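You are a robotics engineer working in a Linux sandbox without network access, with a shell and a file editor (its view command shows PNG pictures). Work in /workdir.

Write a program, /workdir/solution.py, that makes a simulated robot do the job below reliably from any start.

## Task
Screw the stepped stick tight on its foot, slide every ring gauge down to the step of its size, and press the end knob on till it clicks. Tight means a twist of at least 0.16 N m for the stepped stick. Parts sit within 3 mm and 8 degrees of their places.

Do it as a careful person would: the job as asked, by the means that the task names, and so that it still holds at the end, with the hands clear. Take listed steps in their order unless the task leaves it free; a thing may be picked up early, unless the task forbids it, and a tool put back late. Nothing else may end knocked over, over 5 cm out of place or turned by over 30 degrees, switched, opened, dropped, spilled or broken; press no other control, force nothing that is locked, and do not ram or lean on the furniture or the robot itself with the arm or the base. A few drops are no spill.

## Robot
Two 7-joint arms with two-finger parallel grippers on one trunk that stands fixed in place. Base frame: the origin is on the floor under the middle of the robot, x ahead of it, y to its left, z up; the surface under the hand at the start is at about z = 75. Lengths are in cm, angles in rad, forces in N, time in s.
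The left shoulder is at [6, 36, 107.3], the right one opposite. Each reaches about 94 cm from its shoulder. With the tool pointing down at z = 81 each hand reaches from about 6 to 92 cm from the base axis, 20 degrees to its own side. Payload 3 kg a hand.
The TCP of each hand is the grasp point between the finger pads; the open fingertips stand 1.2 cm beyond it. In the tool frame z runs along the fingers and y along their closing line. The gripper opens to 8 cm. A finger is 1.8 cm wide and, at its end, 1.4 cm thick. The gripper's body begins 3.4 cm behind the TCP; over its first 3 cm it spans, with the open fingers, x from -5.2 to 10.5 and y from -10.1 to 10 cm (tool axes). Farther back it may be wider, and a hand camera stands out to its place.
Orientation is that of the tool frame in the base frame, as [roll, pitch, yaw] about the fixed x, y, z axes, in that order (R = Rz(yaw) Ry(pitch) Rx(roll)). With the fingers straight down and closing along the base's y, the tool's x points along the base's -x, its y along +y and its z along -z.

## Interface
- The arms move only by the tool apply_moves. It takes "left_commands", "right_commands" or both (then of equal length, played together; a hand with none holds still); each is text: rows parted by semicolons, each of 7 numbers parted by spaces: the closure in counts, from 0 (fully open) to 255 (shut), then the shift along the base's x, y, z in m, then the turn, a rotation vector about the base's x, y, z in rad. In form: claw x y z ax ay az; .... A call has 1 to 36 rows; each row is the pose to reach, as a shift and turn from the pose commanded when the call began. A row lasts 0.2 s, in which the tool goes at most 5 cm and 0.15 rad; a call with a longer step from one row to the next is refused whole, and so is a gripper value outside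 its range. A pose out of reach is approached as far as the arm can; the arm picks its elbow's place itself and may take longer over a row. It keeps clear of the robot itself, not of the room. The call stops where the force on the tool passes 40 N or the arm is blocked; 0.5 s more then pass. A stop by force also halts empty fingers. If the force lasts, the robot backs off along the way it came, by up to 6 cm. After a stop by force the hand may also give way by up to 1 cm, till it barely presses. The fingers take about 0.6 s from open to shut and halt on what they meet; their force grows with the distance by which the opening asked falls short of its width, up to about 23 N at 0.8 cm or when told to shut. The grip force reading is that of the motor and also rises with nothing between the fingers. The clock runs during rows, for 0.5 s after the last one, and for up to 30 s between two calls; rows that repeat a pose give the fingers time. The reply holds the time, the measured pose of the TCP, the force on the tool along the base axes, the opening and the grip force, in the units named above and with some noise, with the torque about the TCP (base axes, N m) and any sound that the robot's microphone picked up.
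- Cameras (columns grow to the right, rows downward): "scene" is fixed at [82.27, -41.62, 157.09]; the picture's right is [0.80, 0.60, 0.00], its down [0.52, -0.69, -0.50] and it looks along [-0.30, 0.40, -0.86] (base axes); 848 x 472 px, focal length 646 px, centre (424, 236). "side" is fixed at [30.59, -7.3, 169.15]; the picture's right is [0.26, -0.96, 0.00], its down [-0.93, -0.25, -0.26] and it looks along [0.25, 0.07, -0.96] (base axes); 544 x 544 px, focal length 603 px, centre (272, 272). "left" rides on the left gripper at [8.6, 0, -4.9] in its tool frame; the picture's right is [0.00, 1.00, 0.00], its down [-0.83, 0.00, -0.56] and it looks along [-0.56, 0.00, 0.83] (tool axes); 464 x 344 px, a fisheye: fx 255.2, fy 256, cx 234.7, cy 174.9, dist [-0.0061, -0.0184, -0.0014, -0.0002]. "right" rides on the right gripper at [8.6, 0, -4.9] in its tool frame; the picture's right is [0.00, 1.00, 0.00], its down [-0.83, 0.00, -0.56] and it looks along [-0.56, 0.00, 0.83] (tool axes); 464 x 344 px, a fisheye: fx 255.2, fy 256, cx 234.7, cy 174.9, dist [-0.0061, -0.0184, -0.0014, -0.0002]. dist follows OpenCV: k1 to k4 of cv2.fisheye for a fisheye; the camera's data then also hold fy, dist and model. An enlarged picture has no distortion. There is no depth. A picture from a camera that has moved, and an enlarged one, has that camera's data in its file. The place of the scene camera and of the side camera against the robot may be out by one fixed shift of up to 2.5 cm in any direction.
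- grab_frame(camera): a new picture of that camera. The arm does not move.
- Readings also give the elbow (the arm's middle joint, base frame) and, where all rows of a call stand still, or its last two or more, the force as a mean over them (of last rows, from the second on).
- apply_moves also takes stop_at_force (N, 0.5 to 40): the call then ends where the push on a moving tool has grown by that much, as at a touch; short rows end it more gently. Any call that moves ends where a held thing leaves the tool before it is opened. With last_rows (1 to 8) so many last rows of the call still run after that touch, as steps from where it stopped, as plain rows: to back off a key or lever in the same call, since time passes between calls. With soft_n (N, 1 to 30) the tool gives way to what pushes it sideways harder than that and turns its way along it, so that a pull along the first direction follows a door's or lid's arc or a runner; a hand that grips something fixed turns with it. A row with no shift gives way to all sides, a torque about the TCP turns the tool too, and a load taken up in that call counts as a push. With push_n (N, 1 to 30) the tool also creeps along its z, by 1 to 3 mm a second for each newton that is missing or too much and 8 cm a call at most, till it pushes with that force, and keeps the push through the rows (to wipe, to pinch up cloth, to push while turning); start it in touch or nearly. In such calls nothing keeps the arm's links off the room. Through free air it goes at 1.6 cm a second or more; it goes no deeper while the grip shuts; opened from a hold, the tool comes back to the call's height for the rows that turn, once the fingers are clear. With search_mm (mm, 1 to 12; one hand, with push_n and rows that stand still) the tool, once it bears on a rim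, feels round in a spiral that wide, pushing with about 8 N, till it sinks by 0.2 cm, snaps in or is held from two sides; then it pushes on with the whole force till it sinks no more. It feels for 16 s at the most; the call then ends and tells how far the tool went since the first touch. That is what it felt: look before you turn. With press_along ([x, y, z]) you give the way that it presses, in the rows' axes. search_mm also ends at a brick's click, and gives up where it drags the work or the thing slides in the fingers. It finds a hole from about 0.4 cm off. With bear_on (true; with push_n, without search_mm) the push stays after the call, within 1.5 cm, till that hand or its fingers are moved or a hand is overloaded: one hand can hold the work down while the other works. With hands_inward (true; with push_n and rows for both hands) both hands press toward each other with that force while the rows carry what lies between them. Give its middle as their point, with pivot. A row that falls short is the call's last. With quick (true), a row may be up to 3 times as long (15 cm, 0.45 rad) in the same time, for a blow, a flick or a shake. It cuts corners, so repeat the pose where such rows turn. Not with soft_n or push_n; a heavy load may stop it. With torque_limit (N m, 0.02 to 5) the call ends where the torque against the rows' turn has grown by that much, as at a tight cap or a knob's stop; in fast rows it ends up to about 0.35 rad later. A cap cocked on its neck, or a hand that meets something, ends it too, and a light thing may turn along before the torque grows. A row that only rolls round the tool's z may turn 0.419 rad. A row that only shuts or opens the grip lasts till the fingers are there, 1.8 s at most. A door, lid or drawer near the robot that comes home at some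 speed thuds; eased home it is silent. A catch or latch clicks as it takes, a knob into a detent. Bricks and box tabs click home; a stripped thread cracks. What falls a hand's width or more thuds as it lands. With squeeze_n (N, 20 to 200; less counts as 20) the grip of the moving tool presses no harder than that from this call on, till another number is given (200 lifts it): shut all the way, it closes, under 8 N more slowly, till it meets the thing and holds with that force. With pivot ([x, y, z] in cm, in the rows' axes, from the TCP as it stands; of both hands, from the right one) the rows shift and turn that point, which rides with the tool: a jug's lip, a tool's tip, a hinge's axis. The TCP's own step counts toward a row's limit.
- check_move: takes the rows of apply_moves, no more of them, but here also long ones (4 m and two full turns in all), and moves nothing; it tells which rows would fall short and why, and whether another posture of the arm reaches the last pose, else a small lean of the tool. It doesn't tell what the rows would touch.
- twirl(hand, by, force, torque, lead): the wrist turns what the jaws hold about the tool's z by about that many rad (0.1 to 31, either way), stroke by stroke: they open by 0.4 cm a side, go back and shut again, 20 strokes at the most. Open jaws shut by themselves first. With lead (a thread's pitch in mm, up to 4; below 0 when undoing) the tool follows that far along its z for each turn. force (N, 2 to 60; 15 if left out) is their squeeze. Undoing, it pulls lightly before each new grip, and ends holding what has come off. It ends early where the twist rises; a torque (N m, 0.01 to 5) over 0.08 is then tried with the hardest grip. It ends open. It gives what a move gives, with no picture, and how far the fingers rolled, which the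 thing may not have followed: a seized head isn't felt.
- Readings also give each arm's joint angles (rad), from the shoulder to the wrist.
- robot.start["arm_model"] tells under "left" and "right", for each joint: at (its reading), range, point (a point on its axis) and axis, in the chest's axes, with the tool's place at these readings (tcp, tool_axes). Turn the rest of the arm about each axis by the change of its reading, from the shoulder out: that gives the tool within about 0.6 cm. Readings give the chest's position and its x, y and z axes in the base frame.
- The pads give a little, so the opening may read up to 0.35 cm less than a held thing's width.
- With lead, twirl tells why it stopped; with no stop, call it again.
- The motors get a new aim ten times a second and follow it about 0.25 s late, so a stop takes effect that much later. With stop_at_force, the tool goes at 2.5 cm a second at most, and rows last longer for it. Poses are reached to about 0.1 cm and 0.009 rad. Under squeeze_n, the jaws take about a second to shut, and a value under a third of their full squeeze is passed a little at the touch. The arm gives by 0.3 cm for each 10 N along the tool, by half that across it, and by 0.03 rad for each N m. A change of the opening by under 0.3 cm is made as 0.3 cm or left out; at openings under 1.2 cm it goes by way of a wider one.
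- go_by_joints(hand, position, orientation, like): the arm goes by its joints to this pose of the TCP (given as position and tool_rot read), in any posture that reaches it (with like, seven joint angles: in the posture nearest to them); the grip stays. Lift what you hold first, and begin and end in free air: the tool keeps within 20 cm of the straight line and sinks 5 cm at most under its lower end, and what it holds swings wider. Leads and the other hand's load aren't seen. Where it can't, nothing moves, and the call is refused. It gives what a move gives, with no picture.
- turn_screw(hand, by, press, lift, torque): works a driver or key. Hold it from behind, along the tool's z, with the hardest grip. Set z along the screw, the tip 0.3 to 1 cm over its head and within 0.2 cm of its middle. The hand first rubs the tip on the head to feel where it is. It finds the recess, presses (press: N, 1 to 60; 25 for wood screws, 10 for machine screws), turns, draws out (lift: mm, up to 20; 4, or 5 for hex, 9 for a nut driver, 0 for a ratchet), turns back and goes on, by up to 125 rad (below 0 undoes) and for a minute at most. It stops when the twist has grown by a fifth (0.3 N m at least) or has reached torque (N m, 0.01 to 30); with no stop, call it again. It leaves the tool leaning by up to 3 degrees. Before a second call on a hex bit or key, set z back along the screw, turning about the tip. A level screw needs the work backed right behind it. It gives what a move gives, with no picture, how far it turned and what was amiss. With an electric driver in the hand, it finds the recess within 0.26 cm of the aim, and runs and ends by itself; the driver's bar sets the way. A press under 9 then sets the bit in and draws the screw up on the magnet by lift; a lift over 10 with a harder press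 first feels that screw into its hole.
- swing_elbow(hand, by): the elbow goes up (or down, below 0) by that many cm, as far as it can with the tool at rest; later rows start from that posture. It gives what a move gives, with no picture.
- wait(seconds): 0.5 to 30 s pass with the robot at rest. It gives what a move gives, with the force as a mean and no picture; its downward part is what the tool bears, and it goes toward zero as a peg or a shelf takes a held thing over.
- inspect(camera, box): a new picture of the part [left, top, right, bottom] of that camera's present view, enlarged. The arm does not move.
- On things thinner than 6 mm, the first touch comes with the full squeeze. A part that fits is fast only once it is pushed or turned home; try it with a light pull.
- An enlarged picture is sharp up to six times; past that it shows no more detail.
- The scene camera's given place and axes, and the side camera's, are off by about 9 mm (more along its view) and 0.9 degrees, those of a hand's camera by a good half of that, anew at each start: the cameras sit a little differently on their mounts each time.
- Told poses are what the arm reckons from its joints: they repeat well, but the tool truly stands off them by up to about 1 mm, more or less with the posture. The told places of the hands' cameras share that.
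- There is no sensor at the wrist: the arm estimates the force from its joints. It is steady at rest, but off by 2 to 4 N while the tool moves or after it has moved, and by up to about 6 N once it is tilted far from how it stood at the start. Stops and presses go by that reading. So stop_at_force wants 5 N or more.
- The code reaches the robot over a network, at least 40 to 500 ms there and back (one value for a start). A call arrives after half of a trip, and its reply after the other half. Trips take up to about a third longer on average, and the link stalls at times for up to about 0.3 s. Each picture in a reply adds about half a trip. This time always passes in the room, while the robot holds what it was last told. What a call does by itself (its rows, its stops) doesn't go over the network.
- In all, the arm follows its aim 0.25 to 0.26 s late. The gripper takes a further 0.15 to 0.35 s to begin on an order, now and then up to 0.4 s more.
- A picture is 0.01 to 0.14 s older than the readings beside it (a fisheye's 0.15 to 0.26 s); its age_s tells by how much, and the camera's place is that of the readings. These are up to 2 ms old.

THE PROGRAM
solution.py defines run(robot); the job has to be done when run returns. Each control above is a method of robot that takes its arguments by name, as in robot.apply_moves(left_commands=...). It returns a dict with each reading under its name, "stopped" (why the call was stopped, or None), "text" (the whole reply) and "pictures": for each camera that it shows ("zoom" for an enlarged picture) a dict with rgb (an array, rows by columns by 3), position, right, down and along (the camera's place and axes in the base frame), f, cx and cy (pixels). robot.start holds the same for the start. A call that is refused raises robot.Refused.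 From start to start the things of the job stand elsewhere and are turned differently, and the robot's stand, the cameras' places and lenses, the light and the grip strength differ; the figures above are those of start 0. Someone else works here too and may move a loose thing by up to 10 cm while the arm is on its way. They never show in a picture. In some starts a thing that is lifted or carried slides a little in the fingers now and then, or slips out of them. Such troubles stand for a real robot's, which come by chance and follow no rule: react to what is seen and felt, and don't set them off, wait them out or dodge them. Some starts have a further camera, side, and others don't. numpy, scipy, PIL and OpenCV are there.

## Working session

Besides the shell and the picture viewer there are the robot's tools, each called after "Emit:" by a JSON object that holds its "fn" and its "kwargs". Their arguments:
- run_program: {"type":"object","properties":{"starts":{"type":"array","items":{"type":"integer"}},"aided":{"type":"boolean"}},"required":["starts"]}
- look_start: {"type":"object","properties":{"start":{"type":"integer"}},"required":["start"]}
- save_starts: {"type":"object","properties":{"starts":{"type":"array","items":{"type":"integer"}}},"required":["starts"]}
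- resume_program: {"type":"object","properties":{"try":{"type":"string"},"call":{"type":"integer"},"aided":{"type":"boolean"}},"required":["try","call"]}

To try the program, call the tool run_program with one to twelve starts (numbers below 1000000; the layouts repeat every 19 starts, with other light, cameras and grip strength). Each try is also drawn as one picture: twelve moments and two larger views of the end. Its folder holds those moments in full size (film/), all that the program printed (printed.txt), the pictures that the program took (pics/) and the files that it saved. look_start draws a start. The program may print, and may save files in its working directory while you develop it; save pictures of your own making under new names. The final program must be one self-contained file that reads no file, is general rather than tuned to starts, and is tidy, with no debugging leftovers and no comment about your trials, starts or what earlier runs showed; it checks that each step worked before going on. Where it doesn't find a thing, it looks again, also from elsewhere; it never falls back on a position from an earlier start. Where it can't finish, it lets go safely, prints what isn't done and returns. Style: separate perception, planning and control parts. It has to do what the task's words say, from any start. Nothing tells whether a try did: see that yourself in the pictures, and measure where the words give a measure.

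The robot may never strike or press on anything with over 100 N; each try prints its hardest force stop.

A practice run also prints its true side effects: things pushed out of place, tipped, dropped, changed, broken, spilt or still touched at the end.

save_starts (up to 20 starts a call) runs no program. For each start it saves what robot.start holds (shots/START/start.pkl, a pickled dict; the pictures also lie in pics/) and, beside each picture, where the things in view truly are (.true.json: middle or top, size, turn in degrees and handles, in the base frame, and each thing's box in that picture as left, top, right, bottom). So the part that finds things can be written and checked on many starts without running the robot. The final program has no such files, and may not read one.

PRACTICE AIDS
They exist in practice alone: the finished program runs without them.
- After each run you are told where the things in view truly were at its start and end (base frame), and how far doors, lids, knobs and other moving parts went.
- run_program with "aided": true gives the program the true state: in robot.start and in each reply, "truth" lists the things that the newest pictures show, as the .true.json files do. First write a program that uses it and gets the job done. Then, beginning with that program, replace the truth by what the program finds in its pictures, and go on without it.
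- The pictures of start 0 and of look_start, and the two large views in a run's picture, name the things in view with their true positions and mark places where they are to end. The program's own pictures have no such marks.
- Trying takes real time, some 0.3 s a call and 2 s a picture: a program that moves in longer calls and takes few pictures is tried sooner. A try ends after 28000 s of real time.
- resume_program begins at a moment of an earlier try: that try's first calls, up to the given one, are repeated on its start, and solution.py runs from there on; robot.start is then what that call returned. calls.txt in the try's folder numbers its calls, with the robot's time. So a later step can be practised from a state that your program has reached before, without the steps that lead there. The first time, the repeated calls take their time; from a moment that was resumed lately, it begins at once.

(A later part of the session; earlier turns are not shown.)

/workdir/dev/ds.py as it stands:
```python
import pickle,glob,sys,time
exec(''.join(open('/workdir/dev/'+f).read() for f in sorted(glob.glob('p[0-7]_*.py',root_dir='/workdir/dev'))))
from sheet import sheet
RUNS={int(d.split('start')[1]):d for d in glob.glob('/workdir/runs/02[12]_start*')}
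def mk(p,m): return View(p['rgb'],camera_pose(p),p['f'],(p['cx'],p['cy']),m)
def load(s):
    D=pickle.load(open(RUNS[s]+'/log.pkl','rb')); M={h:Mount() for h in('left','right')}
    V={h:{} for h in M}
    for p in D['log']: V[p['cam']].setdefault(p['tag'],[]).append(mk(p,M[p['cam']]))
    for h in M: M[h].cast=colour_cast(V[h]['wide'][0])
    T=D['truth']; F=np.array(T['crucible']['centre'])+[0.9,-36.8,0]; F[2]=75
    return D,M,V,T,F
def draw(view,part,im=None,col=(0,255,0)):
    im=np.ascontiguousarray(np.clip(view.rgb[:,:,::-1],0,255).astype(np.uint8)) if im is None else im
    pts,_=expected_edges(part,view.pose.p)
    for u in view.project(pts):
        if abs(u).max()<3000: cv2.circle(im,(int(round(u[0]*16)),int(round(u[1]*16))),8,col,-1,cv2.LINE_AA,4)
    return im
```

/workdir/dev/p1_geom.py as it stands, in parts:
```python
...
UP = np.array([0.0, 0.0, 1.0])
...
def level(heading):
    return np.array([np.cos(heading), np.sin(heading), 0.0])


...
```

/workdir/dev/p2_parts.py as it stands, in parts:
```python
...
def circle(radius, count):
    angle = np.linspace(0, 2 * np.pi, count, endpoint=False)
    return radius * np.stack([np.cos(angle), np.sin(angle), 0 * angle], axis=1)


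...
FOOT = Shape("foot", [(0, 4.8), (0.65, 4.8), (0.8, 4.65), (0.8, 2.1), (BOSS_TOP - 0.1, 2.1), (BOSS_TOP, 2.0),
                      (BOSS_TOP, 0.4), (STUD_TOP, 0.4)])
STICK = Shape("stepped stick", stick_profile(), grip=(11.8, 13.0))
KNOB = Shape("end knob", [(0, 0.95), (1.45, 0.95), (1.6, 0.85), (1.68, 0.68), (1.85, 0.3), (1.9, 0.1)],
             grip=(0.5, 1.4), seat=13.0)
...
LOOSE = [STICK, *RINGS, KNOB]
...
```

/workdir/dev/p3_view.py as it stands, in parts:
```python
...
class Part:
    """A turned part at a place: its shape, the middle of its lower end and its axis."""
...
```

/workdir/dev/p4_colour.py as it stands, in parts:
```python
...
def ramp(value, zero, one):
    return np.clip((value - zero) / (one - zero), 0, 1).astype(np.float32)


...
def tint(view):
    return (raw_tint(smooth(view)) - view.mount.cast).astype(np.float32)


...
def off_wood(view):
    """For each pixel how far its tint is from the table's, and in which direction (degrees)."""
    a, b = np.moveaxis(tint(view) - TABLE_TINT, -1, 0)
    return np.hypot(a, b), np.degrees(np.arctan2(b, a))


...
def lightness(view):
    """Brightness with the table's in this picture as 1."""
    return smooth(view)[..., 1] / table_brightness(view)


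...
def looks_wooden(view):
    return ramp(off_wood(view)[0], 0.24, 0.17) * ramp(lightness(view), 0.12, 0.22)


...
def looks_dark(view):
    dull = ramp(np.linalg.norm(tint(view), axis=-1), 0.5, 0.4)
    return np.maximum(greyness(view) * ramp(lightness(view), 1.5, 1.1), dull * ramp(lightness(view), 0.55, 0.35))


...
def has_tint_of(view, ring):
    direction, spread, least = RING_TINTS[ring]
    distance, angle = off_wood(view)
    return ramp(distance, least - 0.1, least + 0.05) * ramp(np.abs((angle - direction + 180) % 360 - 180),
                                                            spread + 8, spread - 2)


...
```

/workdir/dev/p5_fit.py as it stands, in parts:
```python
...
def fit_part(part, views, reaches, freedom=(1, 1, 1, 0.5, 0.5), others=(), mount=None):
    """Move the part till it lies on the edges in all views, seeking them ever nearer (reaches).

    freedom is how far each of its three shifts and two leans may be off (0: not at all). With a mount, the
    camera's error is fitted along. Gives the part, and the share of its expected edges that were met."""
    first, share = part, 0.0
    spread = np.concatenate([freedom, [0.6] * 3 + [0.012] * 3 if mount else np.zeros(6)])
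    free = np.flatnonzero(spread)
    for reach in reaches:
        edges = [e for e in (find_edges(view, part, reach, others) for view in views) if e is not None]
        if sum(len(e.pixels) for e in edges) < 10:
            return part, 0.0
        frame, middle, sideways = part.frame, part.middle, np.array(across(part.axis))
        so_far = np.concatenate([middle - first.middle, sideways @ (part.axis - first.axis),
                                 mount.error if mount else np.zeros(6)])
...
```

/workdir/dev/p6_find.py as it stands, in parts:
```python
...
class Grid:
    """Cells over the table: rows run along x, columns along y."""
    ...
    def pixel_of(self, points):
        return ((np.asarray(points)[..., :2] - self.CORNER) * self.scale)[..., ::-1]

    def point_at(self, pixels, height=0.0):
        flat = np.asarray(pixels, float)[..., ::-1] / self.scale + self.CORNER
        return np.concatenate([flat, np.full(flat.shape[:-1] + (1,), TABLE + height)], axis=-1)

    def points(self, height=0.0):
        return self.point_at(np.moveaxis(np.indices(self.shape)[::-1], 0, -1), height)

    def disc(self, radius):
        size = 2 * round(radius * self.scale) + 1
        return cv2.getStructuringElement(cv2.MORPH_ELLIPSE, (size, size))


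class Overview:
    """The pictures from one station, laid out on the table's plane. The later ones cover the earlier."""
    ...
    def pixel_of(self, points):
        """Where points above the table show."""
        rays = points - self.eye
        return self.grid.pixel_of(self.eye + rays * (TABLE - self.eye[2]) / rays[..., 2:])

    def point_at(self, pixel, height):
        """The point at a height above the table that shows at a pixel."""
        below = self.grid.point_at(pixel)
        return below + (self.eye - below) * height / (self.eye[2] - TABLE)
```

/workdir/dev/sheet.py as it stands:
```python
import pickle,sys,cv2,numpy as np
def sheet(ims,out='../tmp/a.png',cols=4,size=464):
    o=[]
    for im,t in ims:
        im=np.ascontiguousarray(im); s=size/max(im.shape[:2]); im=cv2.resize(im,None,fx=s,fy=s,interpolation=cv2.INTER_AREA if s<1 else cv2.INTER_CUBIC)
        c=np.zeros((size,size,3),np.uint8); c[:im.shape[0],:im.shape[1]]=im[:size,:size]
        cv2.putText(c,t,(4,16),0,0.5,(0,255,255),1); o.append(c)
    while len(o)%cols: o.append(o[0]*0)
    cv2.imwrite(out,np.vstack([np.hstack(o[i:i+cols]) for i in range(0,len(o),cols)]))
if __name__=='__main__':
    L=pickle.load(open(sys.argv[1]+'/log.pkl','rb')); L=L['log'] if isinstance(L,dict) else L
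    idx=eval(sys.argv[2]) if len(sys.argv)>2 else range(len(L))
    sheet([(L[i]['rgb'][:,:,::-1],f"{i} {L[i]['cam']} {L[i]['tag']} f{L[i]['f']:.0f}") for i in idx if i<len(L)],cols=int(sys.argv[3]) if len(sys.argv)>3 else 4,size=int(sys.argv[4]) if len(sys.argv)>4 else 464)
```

```bash
cd /workdir/dev && sed -i 's/\[0.6\] \* 3 + \[0.012\] \* 3 if mount/[0.5, 0.5, 1.0] + [0.012] * 3 if mount/' p5_fit.py && cat >> ds.py <<'E'
def calibrated(s):
    D,M,V,T,F=load(s); feet={}
    for h in M:
        feet[h],sh=fit_part(Part(FOOT,F,UP),V[h]['foot']+V[h]['cal'],(1.5,1.0,0.6,0.3,0.15,0.08,0.08),(1,1,0,0,0),mount=M[h])
        M[h].offset=F-feet[h].origin
    return D,M,V,T,F
def overviews(V): return [Overview(V[h]['wide']+V[h]['tile']) for h in V]
def true_part(shape,t):
    yaw,tilt=np.radians([t['yaw'],t['tilt']])
    return np.array(t['centre']),t['tilt']
E
cat > t_ov.py <<'E'
from ds import *
ims=[]
for s in (18,11):
    D,M,V,T,F=calibrated(s); t=time.time(); O=overviews(V); print(time.time()-t)
    ims.append(np.hstack([np.clip(o.rgb[::-1,::-1,::-1],0,255).astype(np.uint8)[:, 150:-100] for o in O]))
cv2.imwrite('../tmp/a.png',np.vstack(ims))
E
python3 t_ov.py
```

```text
0.6631836891174316
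0.5261671543121338
```

View /workdir/tmp/a.png

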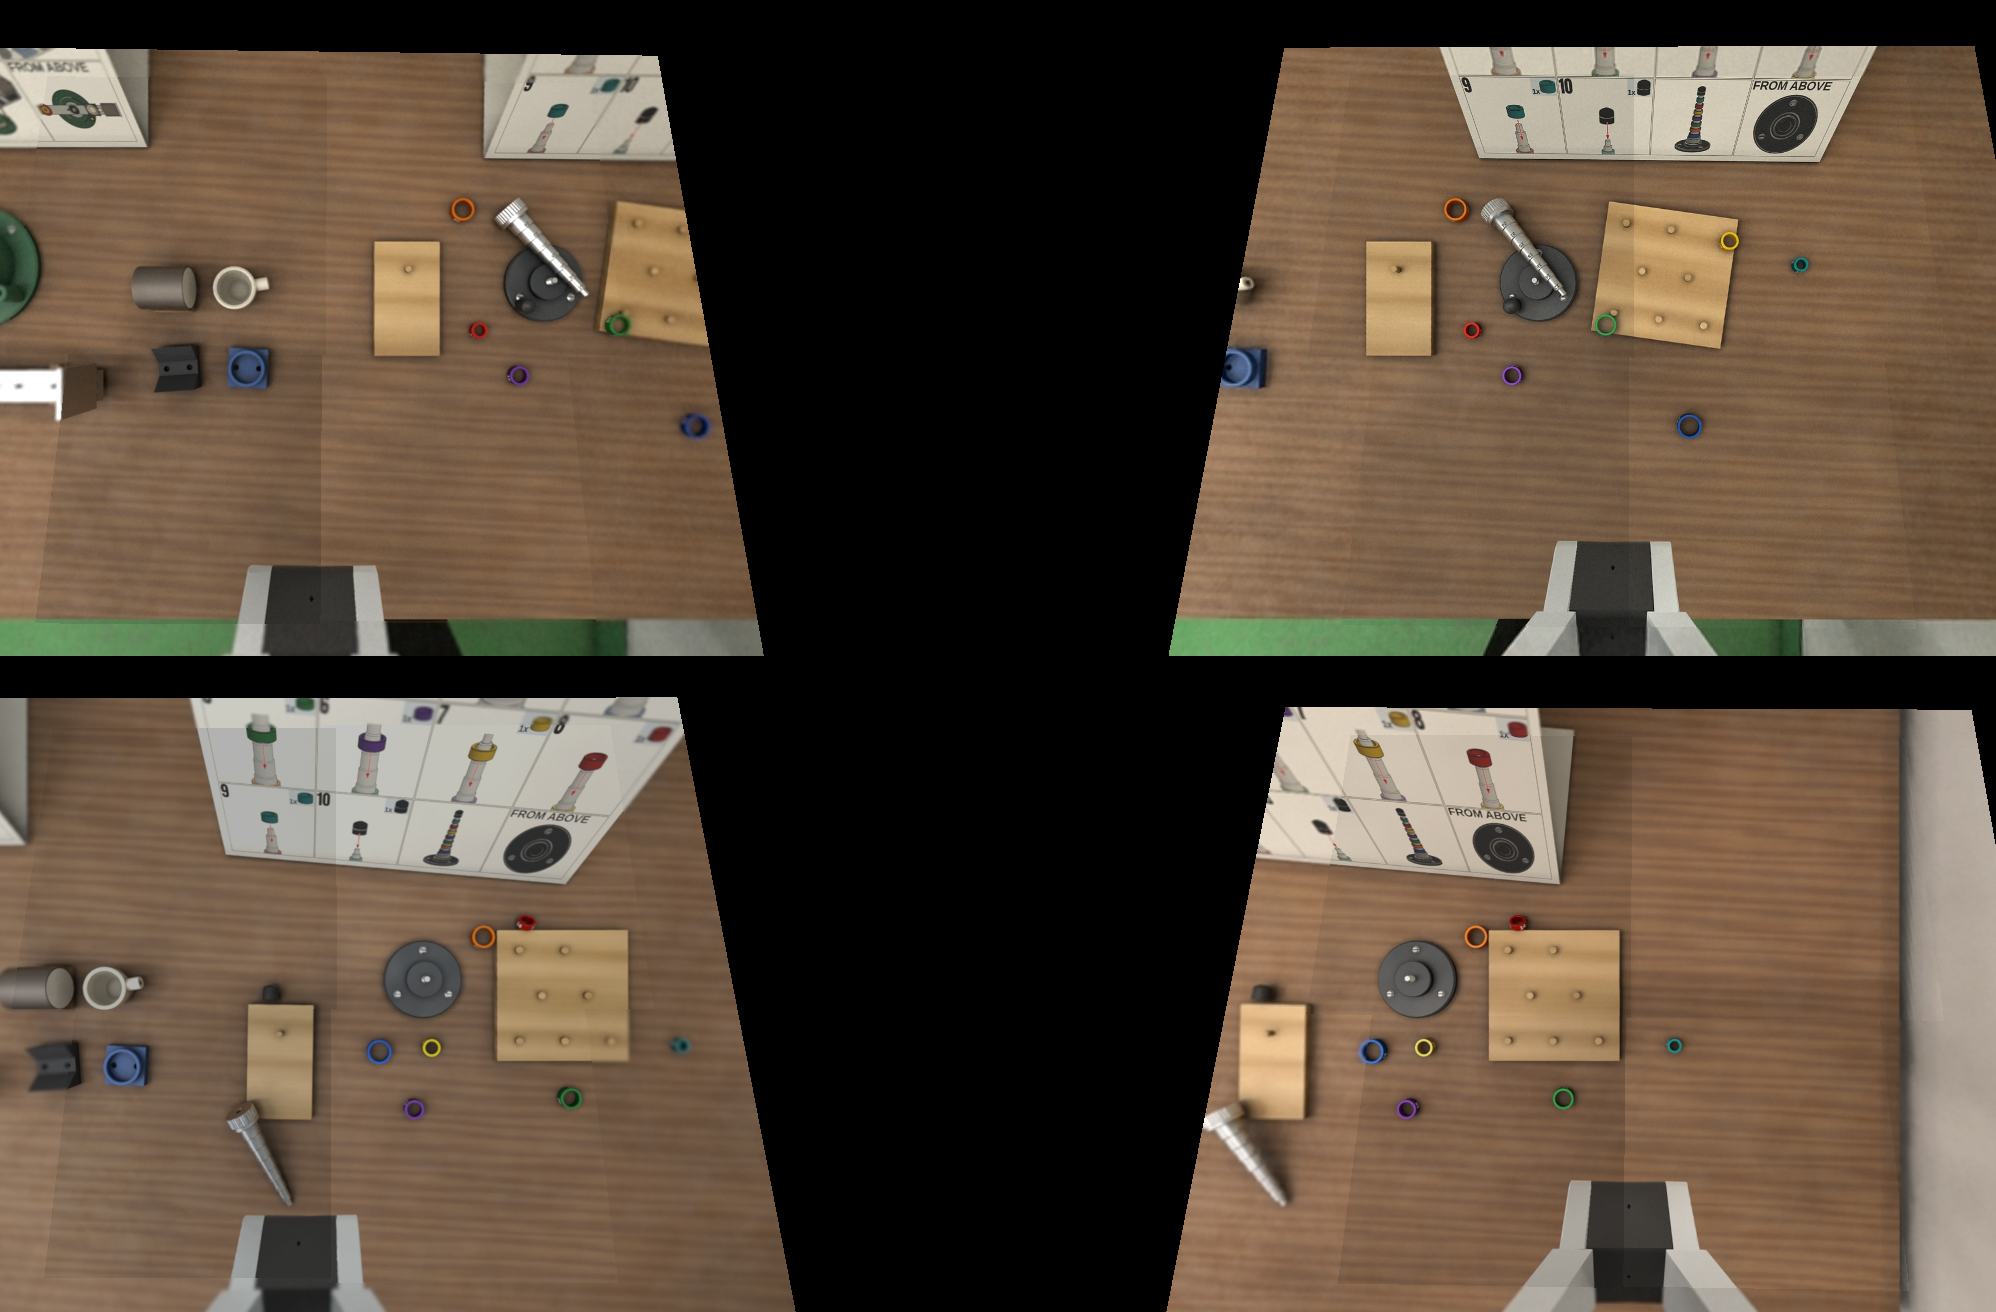

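```bash
cd /workdir/dev && cat >> p6_find.py <<'E'


def dilated(mask, disc):
    return cv2.dilate(mask.astype(np.uint8), disc) > 0


def eroded(mask, disc):
    return cv2.erode(mask.astype(np.uint8), disc) > 0


def blobs(mask, least):
    """The pixels of each patch of a mask that has at least so many, the largest first."""
    _, labels, stats, _ = cv2.connectedComponentsWithStats(mask.astype(np.uint8))
    found = [np.argwhere(labels[top:top + height, left:left + width] == k)[:, ::-1] + (left, top)
             for k, (left, top, width, height, area) in enumerate(stats) if k and area >= least]
    return sorted(found, key=len, reverse=True)


def peaks(score, least, apart, count):
    """The best pixels of a score map, so far apart."""
    score, found = np.array(score, np.float32), []
    while len(found) < count and score.max() > least:
        found.append(cv2.minMaxLoc(score)[3])
        cv2.circle(score, found[-1], int(apart), least - 1.0, -1)
    return found


def mean_between(image, inner, outer):
    """For each pixel of an overview's map the mean over the band between two radii about it."""
    reach = int(outer * Overview.grid.scale)
    radius = np.hypot(*np.mgrid[-reach:reach + 1, -reach:reach + 1]) / Overview.grid.scale
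    band = ((radius >= inner) & (radius <= outer)).astype(np.float32)
    return cv2.filter2D(image.astype(np.float32), -1, band / band.sum())


@once_per_view
def on_table(overview):
    """Where the table shows, or something small that lies on it."""
    wood = eroded(looks_wooden(overview) > 0.5, overview.grid.disc(0.25))
    labels = ndimage.label(wood)[0]
    table = labels == np.argmax(np.bincount(labels[wood], minlength=2))
    distance = ndimage.distance_transform_edt
    bridged = distance(distance(~table) < 5.5 * overview.grid.scale) > 5.0 * overview.grid.scale
    return ndimage.binary_fill_holes(bridged)


def guess_foot(overviews):
    """The dark disc with wood around it."""
    scores = [mean_between(looks_dark(o), 0, 4.5) * mean_between(looks_wooden(o), 5.3, 6.5) * on_table(o)
              for o in overviews]
    overview, score = max(zip(overviews, scores), key=lambda pair: pair[1].max())
    for pixel in peaks(score, 0.35, 1, 1):
        return Part(FOOT, overview.point_at(pixel, 0.5) - 0.5 * UP, UP)
    return None


def guess_ring(overview, ring):
    grid, found = overview.grid, []
    tinted = (has_tint_of(overview, ring) > 0.5) & on_table(overview)
    joined = eroded(dilated(tinted, grid.disc(0.4)), grid.disc(0.4))
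    for pixels in blobs(joined, 0.35 * grid.scale ** 2):
        centre, radius = cv2.minEnclosingCircle(pixels.astype(np.float32))
        if 0.55 * ring.radius < radius / grid.scale < ring.radius + 1.0:
            found.append(Part.around(ring, overview.point_at(centre, 0.7), UP))
    return found[:2]


def guess_knob(overview):
    """Small spots that are darker than what is around them."""
    shade = np.log(np.clip(lightness(overview), 0.15, 1.0))
    contrast = mean_between(shade, 1.5, 2.1) - mean_between(shade, 0, 0.85)
    score = contrast * ramp(mean_between(looks_dark(overview), 0, 0.85), 0.6, 0.9) * on_table(overview)
    spots = peaks(score, 0.2, 2.5 * overview.grid.scale, 4)
    return [Part.around(KNOB, overview.point_at(pixel, 1.0), UP) for pixel in spots]


def guess_stick(overview, foot):
    """Grey tapering streaks. Over the foot, which is grey too, only what is bright counts."""
    over_foot = np.linalg.norm(overview.grid.points()[..., :2] - overview.point_at(
        overview.pixel_of(foot.origin), 0)[:2], axis=-1) < FOOT.radius + 0.6
    grey = ramp(off_wood(overview)[0], 0.08, 0.2) * ramp(np.linalg.norm(tint(overview), axis=-1), 0.38, 0.28)
    grey *= np.where(over_foot, ramp(lightness(overview), 1.0, 1.5), ramp(lightness(overview), 0.4, 0.7))
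    coarse = Grid(overview.grid.scale // 2)
    grey, allowed = (cv2.resize(m.astype(np.float32), coarse.shape[::-1], interpolation=cv2.INTER_AREA)
                     for m in (grey, on_table(overview)))
    x, y = np.mgrid[-9 * coarse.scale:9 * coarse.scale + 1, -9 * coarse.scale:9 * coarse.scale + 1] / coarse.scale
    headings, scores = np.radians(np.arange(0, 360, 6)), []
    for heading in headings:
        height = x * np.cos(heading) + y * np.sin(heading) + STICK.length / 2
        outside = np.abs(y * np.cos(heading) - x * np.sin(heading)) - np.interp(height, *STICK.profile.T)
        outside = np.maximum(outside, np.abs(height - STICK.length / 2) - STICK.length / 2)
        body, around = outside < 0, (outside > 0.4) & (outside < 1.6)
        scores.append(cv2.filter2D(grey, -1, (body / body.sum() - 1.3 * around / around.sum()).astype(np.float32)))
    best = np.argmax(scores, axis=0)
    return [Part.around(STICK, overview.point_at(2 * np.array(pixel) + 0.5, 1.5), level(headings[best[pixel[::-1]]]))
            for pixel in peaks(np.max(scores, axis=0) * allowed, 0.15, 6 * coarse.scale, 2)]


def guess(overview, shape, foot):
    """Rough places where a loose part may be, the likeliest first."""
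    if shape is STICK:
        return guess_stick(overview, foot)
    return guess_knob(overview) if shape is KNOB else guess_ring(overview, shape)
E
cat > t_guess.py <<'E'
from ds import *
np.set_printoptions(precision=1,suppress=True,linewidth=200)
for s in sorted(RUNS):
    D,M,V,T,F=load(s); t=time.time(); O=overviews(V); foot=guess_foot(O)
    line=f'{s:2d} foot {np.linalg.norm(foot.origin-F):.1f} '
    for sh in LOOSE:
        line+='| '+sh.name[:4]
        for o in O:
            G=guess(o,sh,foot); d=[np.linalg.norm((g.middle-T[sh.name]['centre'])[:2]) for g in G]
            line+=' '+(''.join('+' if x<2.5 else 'x' for x in d) or '-').ljust(4 if sh is KNOB else 2)
    print(line,'%.1fs'%(time.time()-t))
E
python3 t_guess.py
```

```text
 1 foot 1.5 | step +x +x| blue +  + | oran +  + | gree +  + | purp +  + | yell +  + | red  +  + | teal +  +x| end  x+xx x+xx 1.9s
 2 foot 0.5 | step +x +x| blue +  +x| oran +  + | gree +  + | purp +  + | yell +x +x| red  +  + | teal +  + | end  xxxx +xxx 1.8s
 3 foot 0.7 | step +x +x| blue +  + | oran +  + | gree +  + | purp +  + | yell +  +x| red  +  + | teal +  + | end  xxxx +xxx 1.7s
 4 foot 0.4 | step +x +x| blue +  +x| oran +x +x| gree +  + | purp +  + | yell +x +x| red  +  + | teal +  + | end  xxxx +xxx 1.8s
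 5 foot 0.3 | step +x +x| blue +  + | oran -  + | gree +  + | purp +  + | yell +x + | red  +  + | teal +  + | end  xxxx +xx  1.7s
 6 foot 0.4 | step +x xx| blue +  + | oran +  +x| gree +  + | purp +  + | yell +  +x| red  +  + | teal +x x+| end  xxxx xxxx 1.8s
 7 foot 0.6 | step +x xx| blue +  + | oran +  +x| gree +  +x| purp +  + | yell +  +x| red  +  + | teal +  + | end  xxxx +xxx 1.8s
 8 foot 0.3 | step +x +x| blue +  + | oran +  + | gree +  + | purp +  + | yell +  + | red  +  + | teal +  + | end  xxxx +xxx 1.8s
 9 foot 0.8 | step +x xx| blue +  + | oran +  +x| gree +x + | purp +  + | yell +  +x| red  +  + | teal +  + | end  xx+x +xxx 1.7s
10 foot 0.4 | step +x +x| blue +  + | oran +  + | gree +  +x| purp +  + | yell +  +x| red  +  + | teal +x +x| end  xxxx +xxx 1.8s
11 foot 0.5 | step +x +x| blue +  + | oran +  +x| gree +  +x| purp +  + | yell +  +x| red  +  + | teal +  + | end  xx+x +xxx 1.7s
13 foot 1.0 | step +x +x| blue +  + | oran +  + | gree +  + | purp +  + | yell +  +x| red  +  + | teal +  + | end  xxxx +xxx 1.8s
14 foot 1.9 | step +x +x| blue +  + | oran +  + | gree +x + | purp +  + | yell +  +x| red  +  + | teal +  + | end  xxx+ xxxx 1.8s
15 foot 0.7 | step +x x+| blue +  + | oran -  + | gree -  +x| purp +  + | yell -  + | red  +  + | teal +x +x| end  +xxx +xxx 1.7s
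18 foot 0.8 | step +x +x| blue +  + | oran +  + | gree +  + | purp +  + | yell -  +x| red  +  + | teal xx x+| end  xxxx xx+x 1.8s
19 foot 0.6 | step +x +x| blue +  +x| oran +  +x| gree +  + | purp +  + | yell +  +x| red  +  + | teal +  + | end  xxxx +xxx 1.8s
```

```bash
cd /workdir/dev && cat > t_ov.py <<'E'
from ds import *
ims=[]
for s in map(int,sys.argv[1:]):
    D,M,V,T,F=calibrated(s); O=overviews(V); row=[]
    for o in O:
        im=np.clip(o.rgb[:,:,::-1],0,255).astype(np.uint8); im[~on_table(o)]//=2; im=np.ascontiguousarray(im)
        for sh in LOOSE:
            for k,g in enumerate(guess(o,sh,Part(FOOT,F,UP))):
                u=tuple(int(v) for v in o.pixel_of(g.middle)); ok=np.linalg.norm((g.middle-T[sh.name]['centre'])[:2])<2.5
                cv2.circle(im,u,16,(0,255,0) if ok else (0,0,255),1); cv2.putText(im,sh.name[:3]+str(k),(u[0]+16,u[1]),0,0.45,(255,255,255))
        row.append(im[:620,(380 if o is O[0] else 0):][:,:868])
    ims.append(np.hstack(row))
cv2.imwrite('../tmp/a.png',np.vstack(ims))
E
python3 t_ov.py 6 18
```

```text
(no output)
```

View /workdir/tmp/a.png

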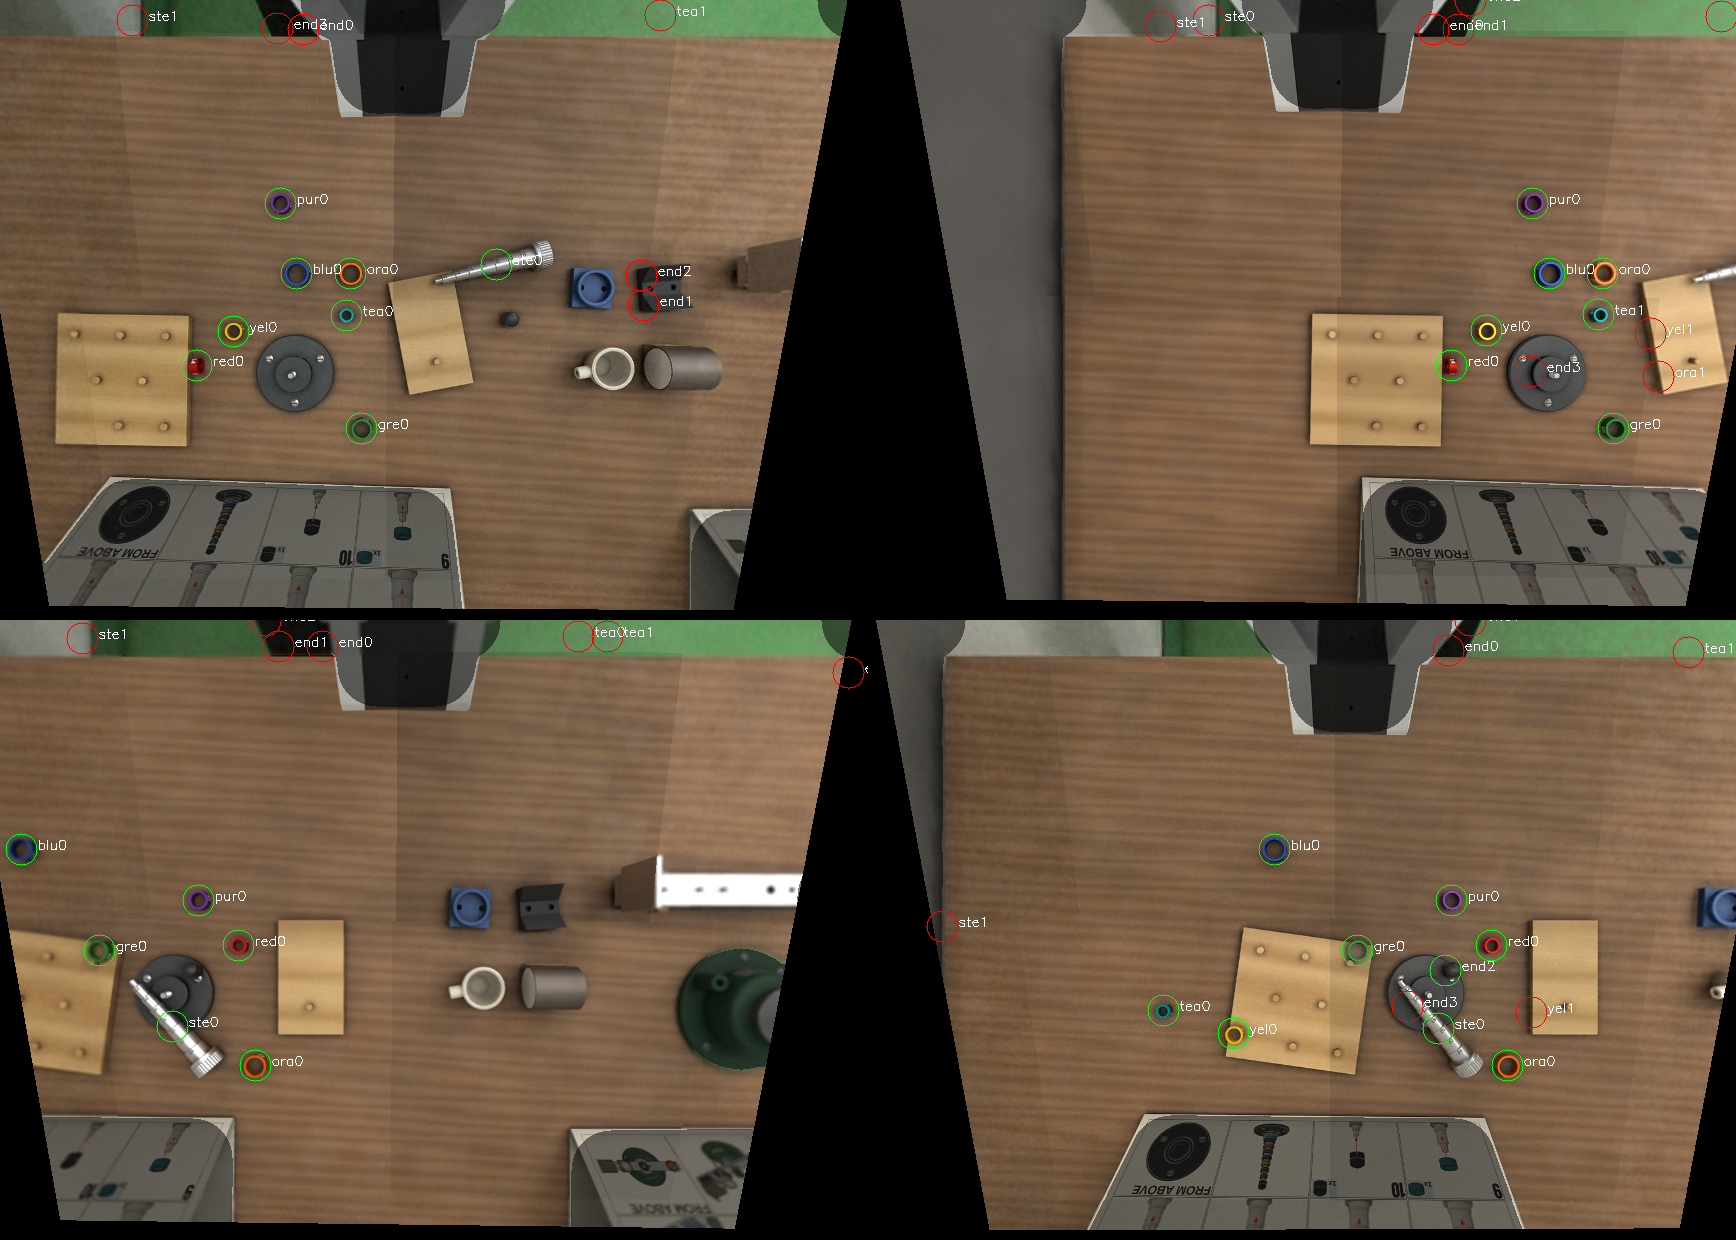

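```bash
cd /workdir/dev && python3 - <<'E'
s=open('p6_find.py').read()
s=s.replace('''    distance = ndimage.distance_transform_edt
    bridged = distance(distance(~table) < 5.5 * overview.grid.scale) > 5.0 * overview.grid.scale
    return ndimage.binary_fill_holes(bridged)
''','''    bridged = dilated(table, overview.grid.disc(2.5))
    bridged[[0, -1]] = bridged[:, [0, -1]] = False
    return eroded(ndimage.binary_fill_holes(bridged), overview.grid.disc(2.2))
''')
s=s.replace('''    contrast = mean_between(shade, 1.5, 2.1) - mean_between(shade, 0, 0.85)
''','''    patch = mean_between(shade, 0, 0.4)
    around = [np.roll(patch, step, axis=(0, 1)) for step in (circle(1.8, 12)[:, :2] * overview.grid.scale).astype(int)]
    contrast = np.sort(around, axis=0)[2] - mean_between(shade, 0, 0.85)
''').replace("peaks(score, 0.2, 2.5 * overview.grid.scale, 4)","peaks(score, 0.08, 2.5 * overview.grid.scale, 3)")
open('p6_find.py','w').write(s)
E
python3 t_guess.py
```

```text
 1 foot 1.5 | step +x +x| blue +  + | oran +  + | gree +  + | purp +  + | yell +  + | red  +  + | teal +  + | end  +xx  +xx  2.1s
 2 foot 0.5 | step +x +x| blue +  + | oran +  + | gree +  + | purp +  + | yell +x +x| red  +  + | teal +  + | end  x+x  +xx  2.0s
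 3 foot 0.7 | step +x +x| blue +  + | oran +  + | gree +  + | purp +  + | yell +  +x| red  +  + | teal +  + | end  x+x  +xx  1.9s
 4 foot 0.4 | step +x +x| blue +  + | oran +x +x| gree +  + | purp +  + | yell +x +x| red  +  + | teal +  + | end  x+x  +xx  1.9s
 5 foot 0.3 | step +x +x| blue +  + | oran -  + | gree +  + | purp +  + | yell +x + | red  +  + | teal +  + | end  +xx  +xx  1.9s
 6 foot 0.4 | step +x x+| blue +  + | oran +  +x| gree +  + | purp +  + | yell +  +x| red  +  + | teal +  + | end  xx+  xxx  1.9s
 7 foot 0.6 | step +x xx| blue +  + | oran +  +x| gree +  + | purp +  + | yell +  +x| red  +  + | teal +  + | end  x+x  +xx  1.9s
 8 foot 0.3 | step +x +x| blue +  + | oran +  + | gree +  + | purp +  + | yell +  + | red  +  + | teal +  + | end  xx+  +xx  1.9s
 9 foot 0.8 | step +x xx| blue +  + | oran +  +x| gree +  + | purp +  + | yell +  +x| red  +  + | teal +  + | end  x+x  +xx  1.9s
10 foot 0.4 | step +x +x| blue +  + | oran +  + | gree +  + | purp +  + | yell +  +x| red  +  + | teal +x +x| end  x+x  +xx  1.9s
11 foot 0.5 | step +x +x| blue +  + | oran +  +x| gree +  +x| purp +  + | yell +  +x| red  +  + | teal +  + | end  x+x  +xx  1.9s
13 foot 1.0 | step +x +x| blue +  + | oran +  + | gree +  + | purp +  + | yell +  +x| red  +  + | teal +  + | end  xxx  +xx  1.9s
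14 foot 1.9 | step +x +x| blue +  + | oran +  + | gree +  + | purp +  + | yell +  +x| red  +  + | teal +  + | end  xx+  xxx  1.9s
15 foot 0.7 | step +x +x| blue +  + | oran -  + | gree -  + | purp +  + | yell -  + | red  +  + | teal +  + | end  +xx  +xx  1.9s
18 foot 0.8 | step +x +x| blue +  + | oran +  + | gree +  + | purp +  + | yell -  +x| red  +  + | teal -  + | end  x+x  +xx  1.9s
19 foot 0.6 | step +x +x| blue +  + | oran +  +x| gree +  + | purp +  + | yell +  +x| red  +  + | teal +  + | end  x+x  +xx  1.9s
```

```bash
cd /workdir/dev && python3 t_ov.py 13 14
```

```text
(no output)
```

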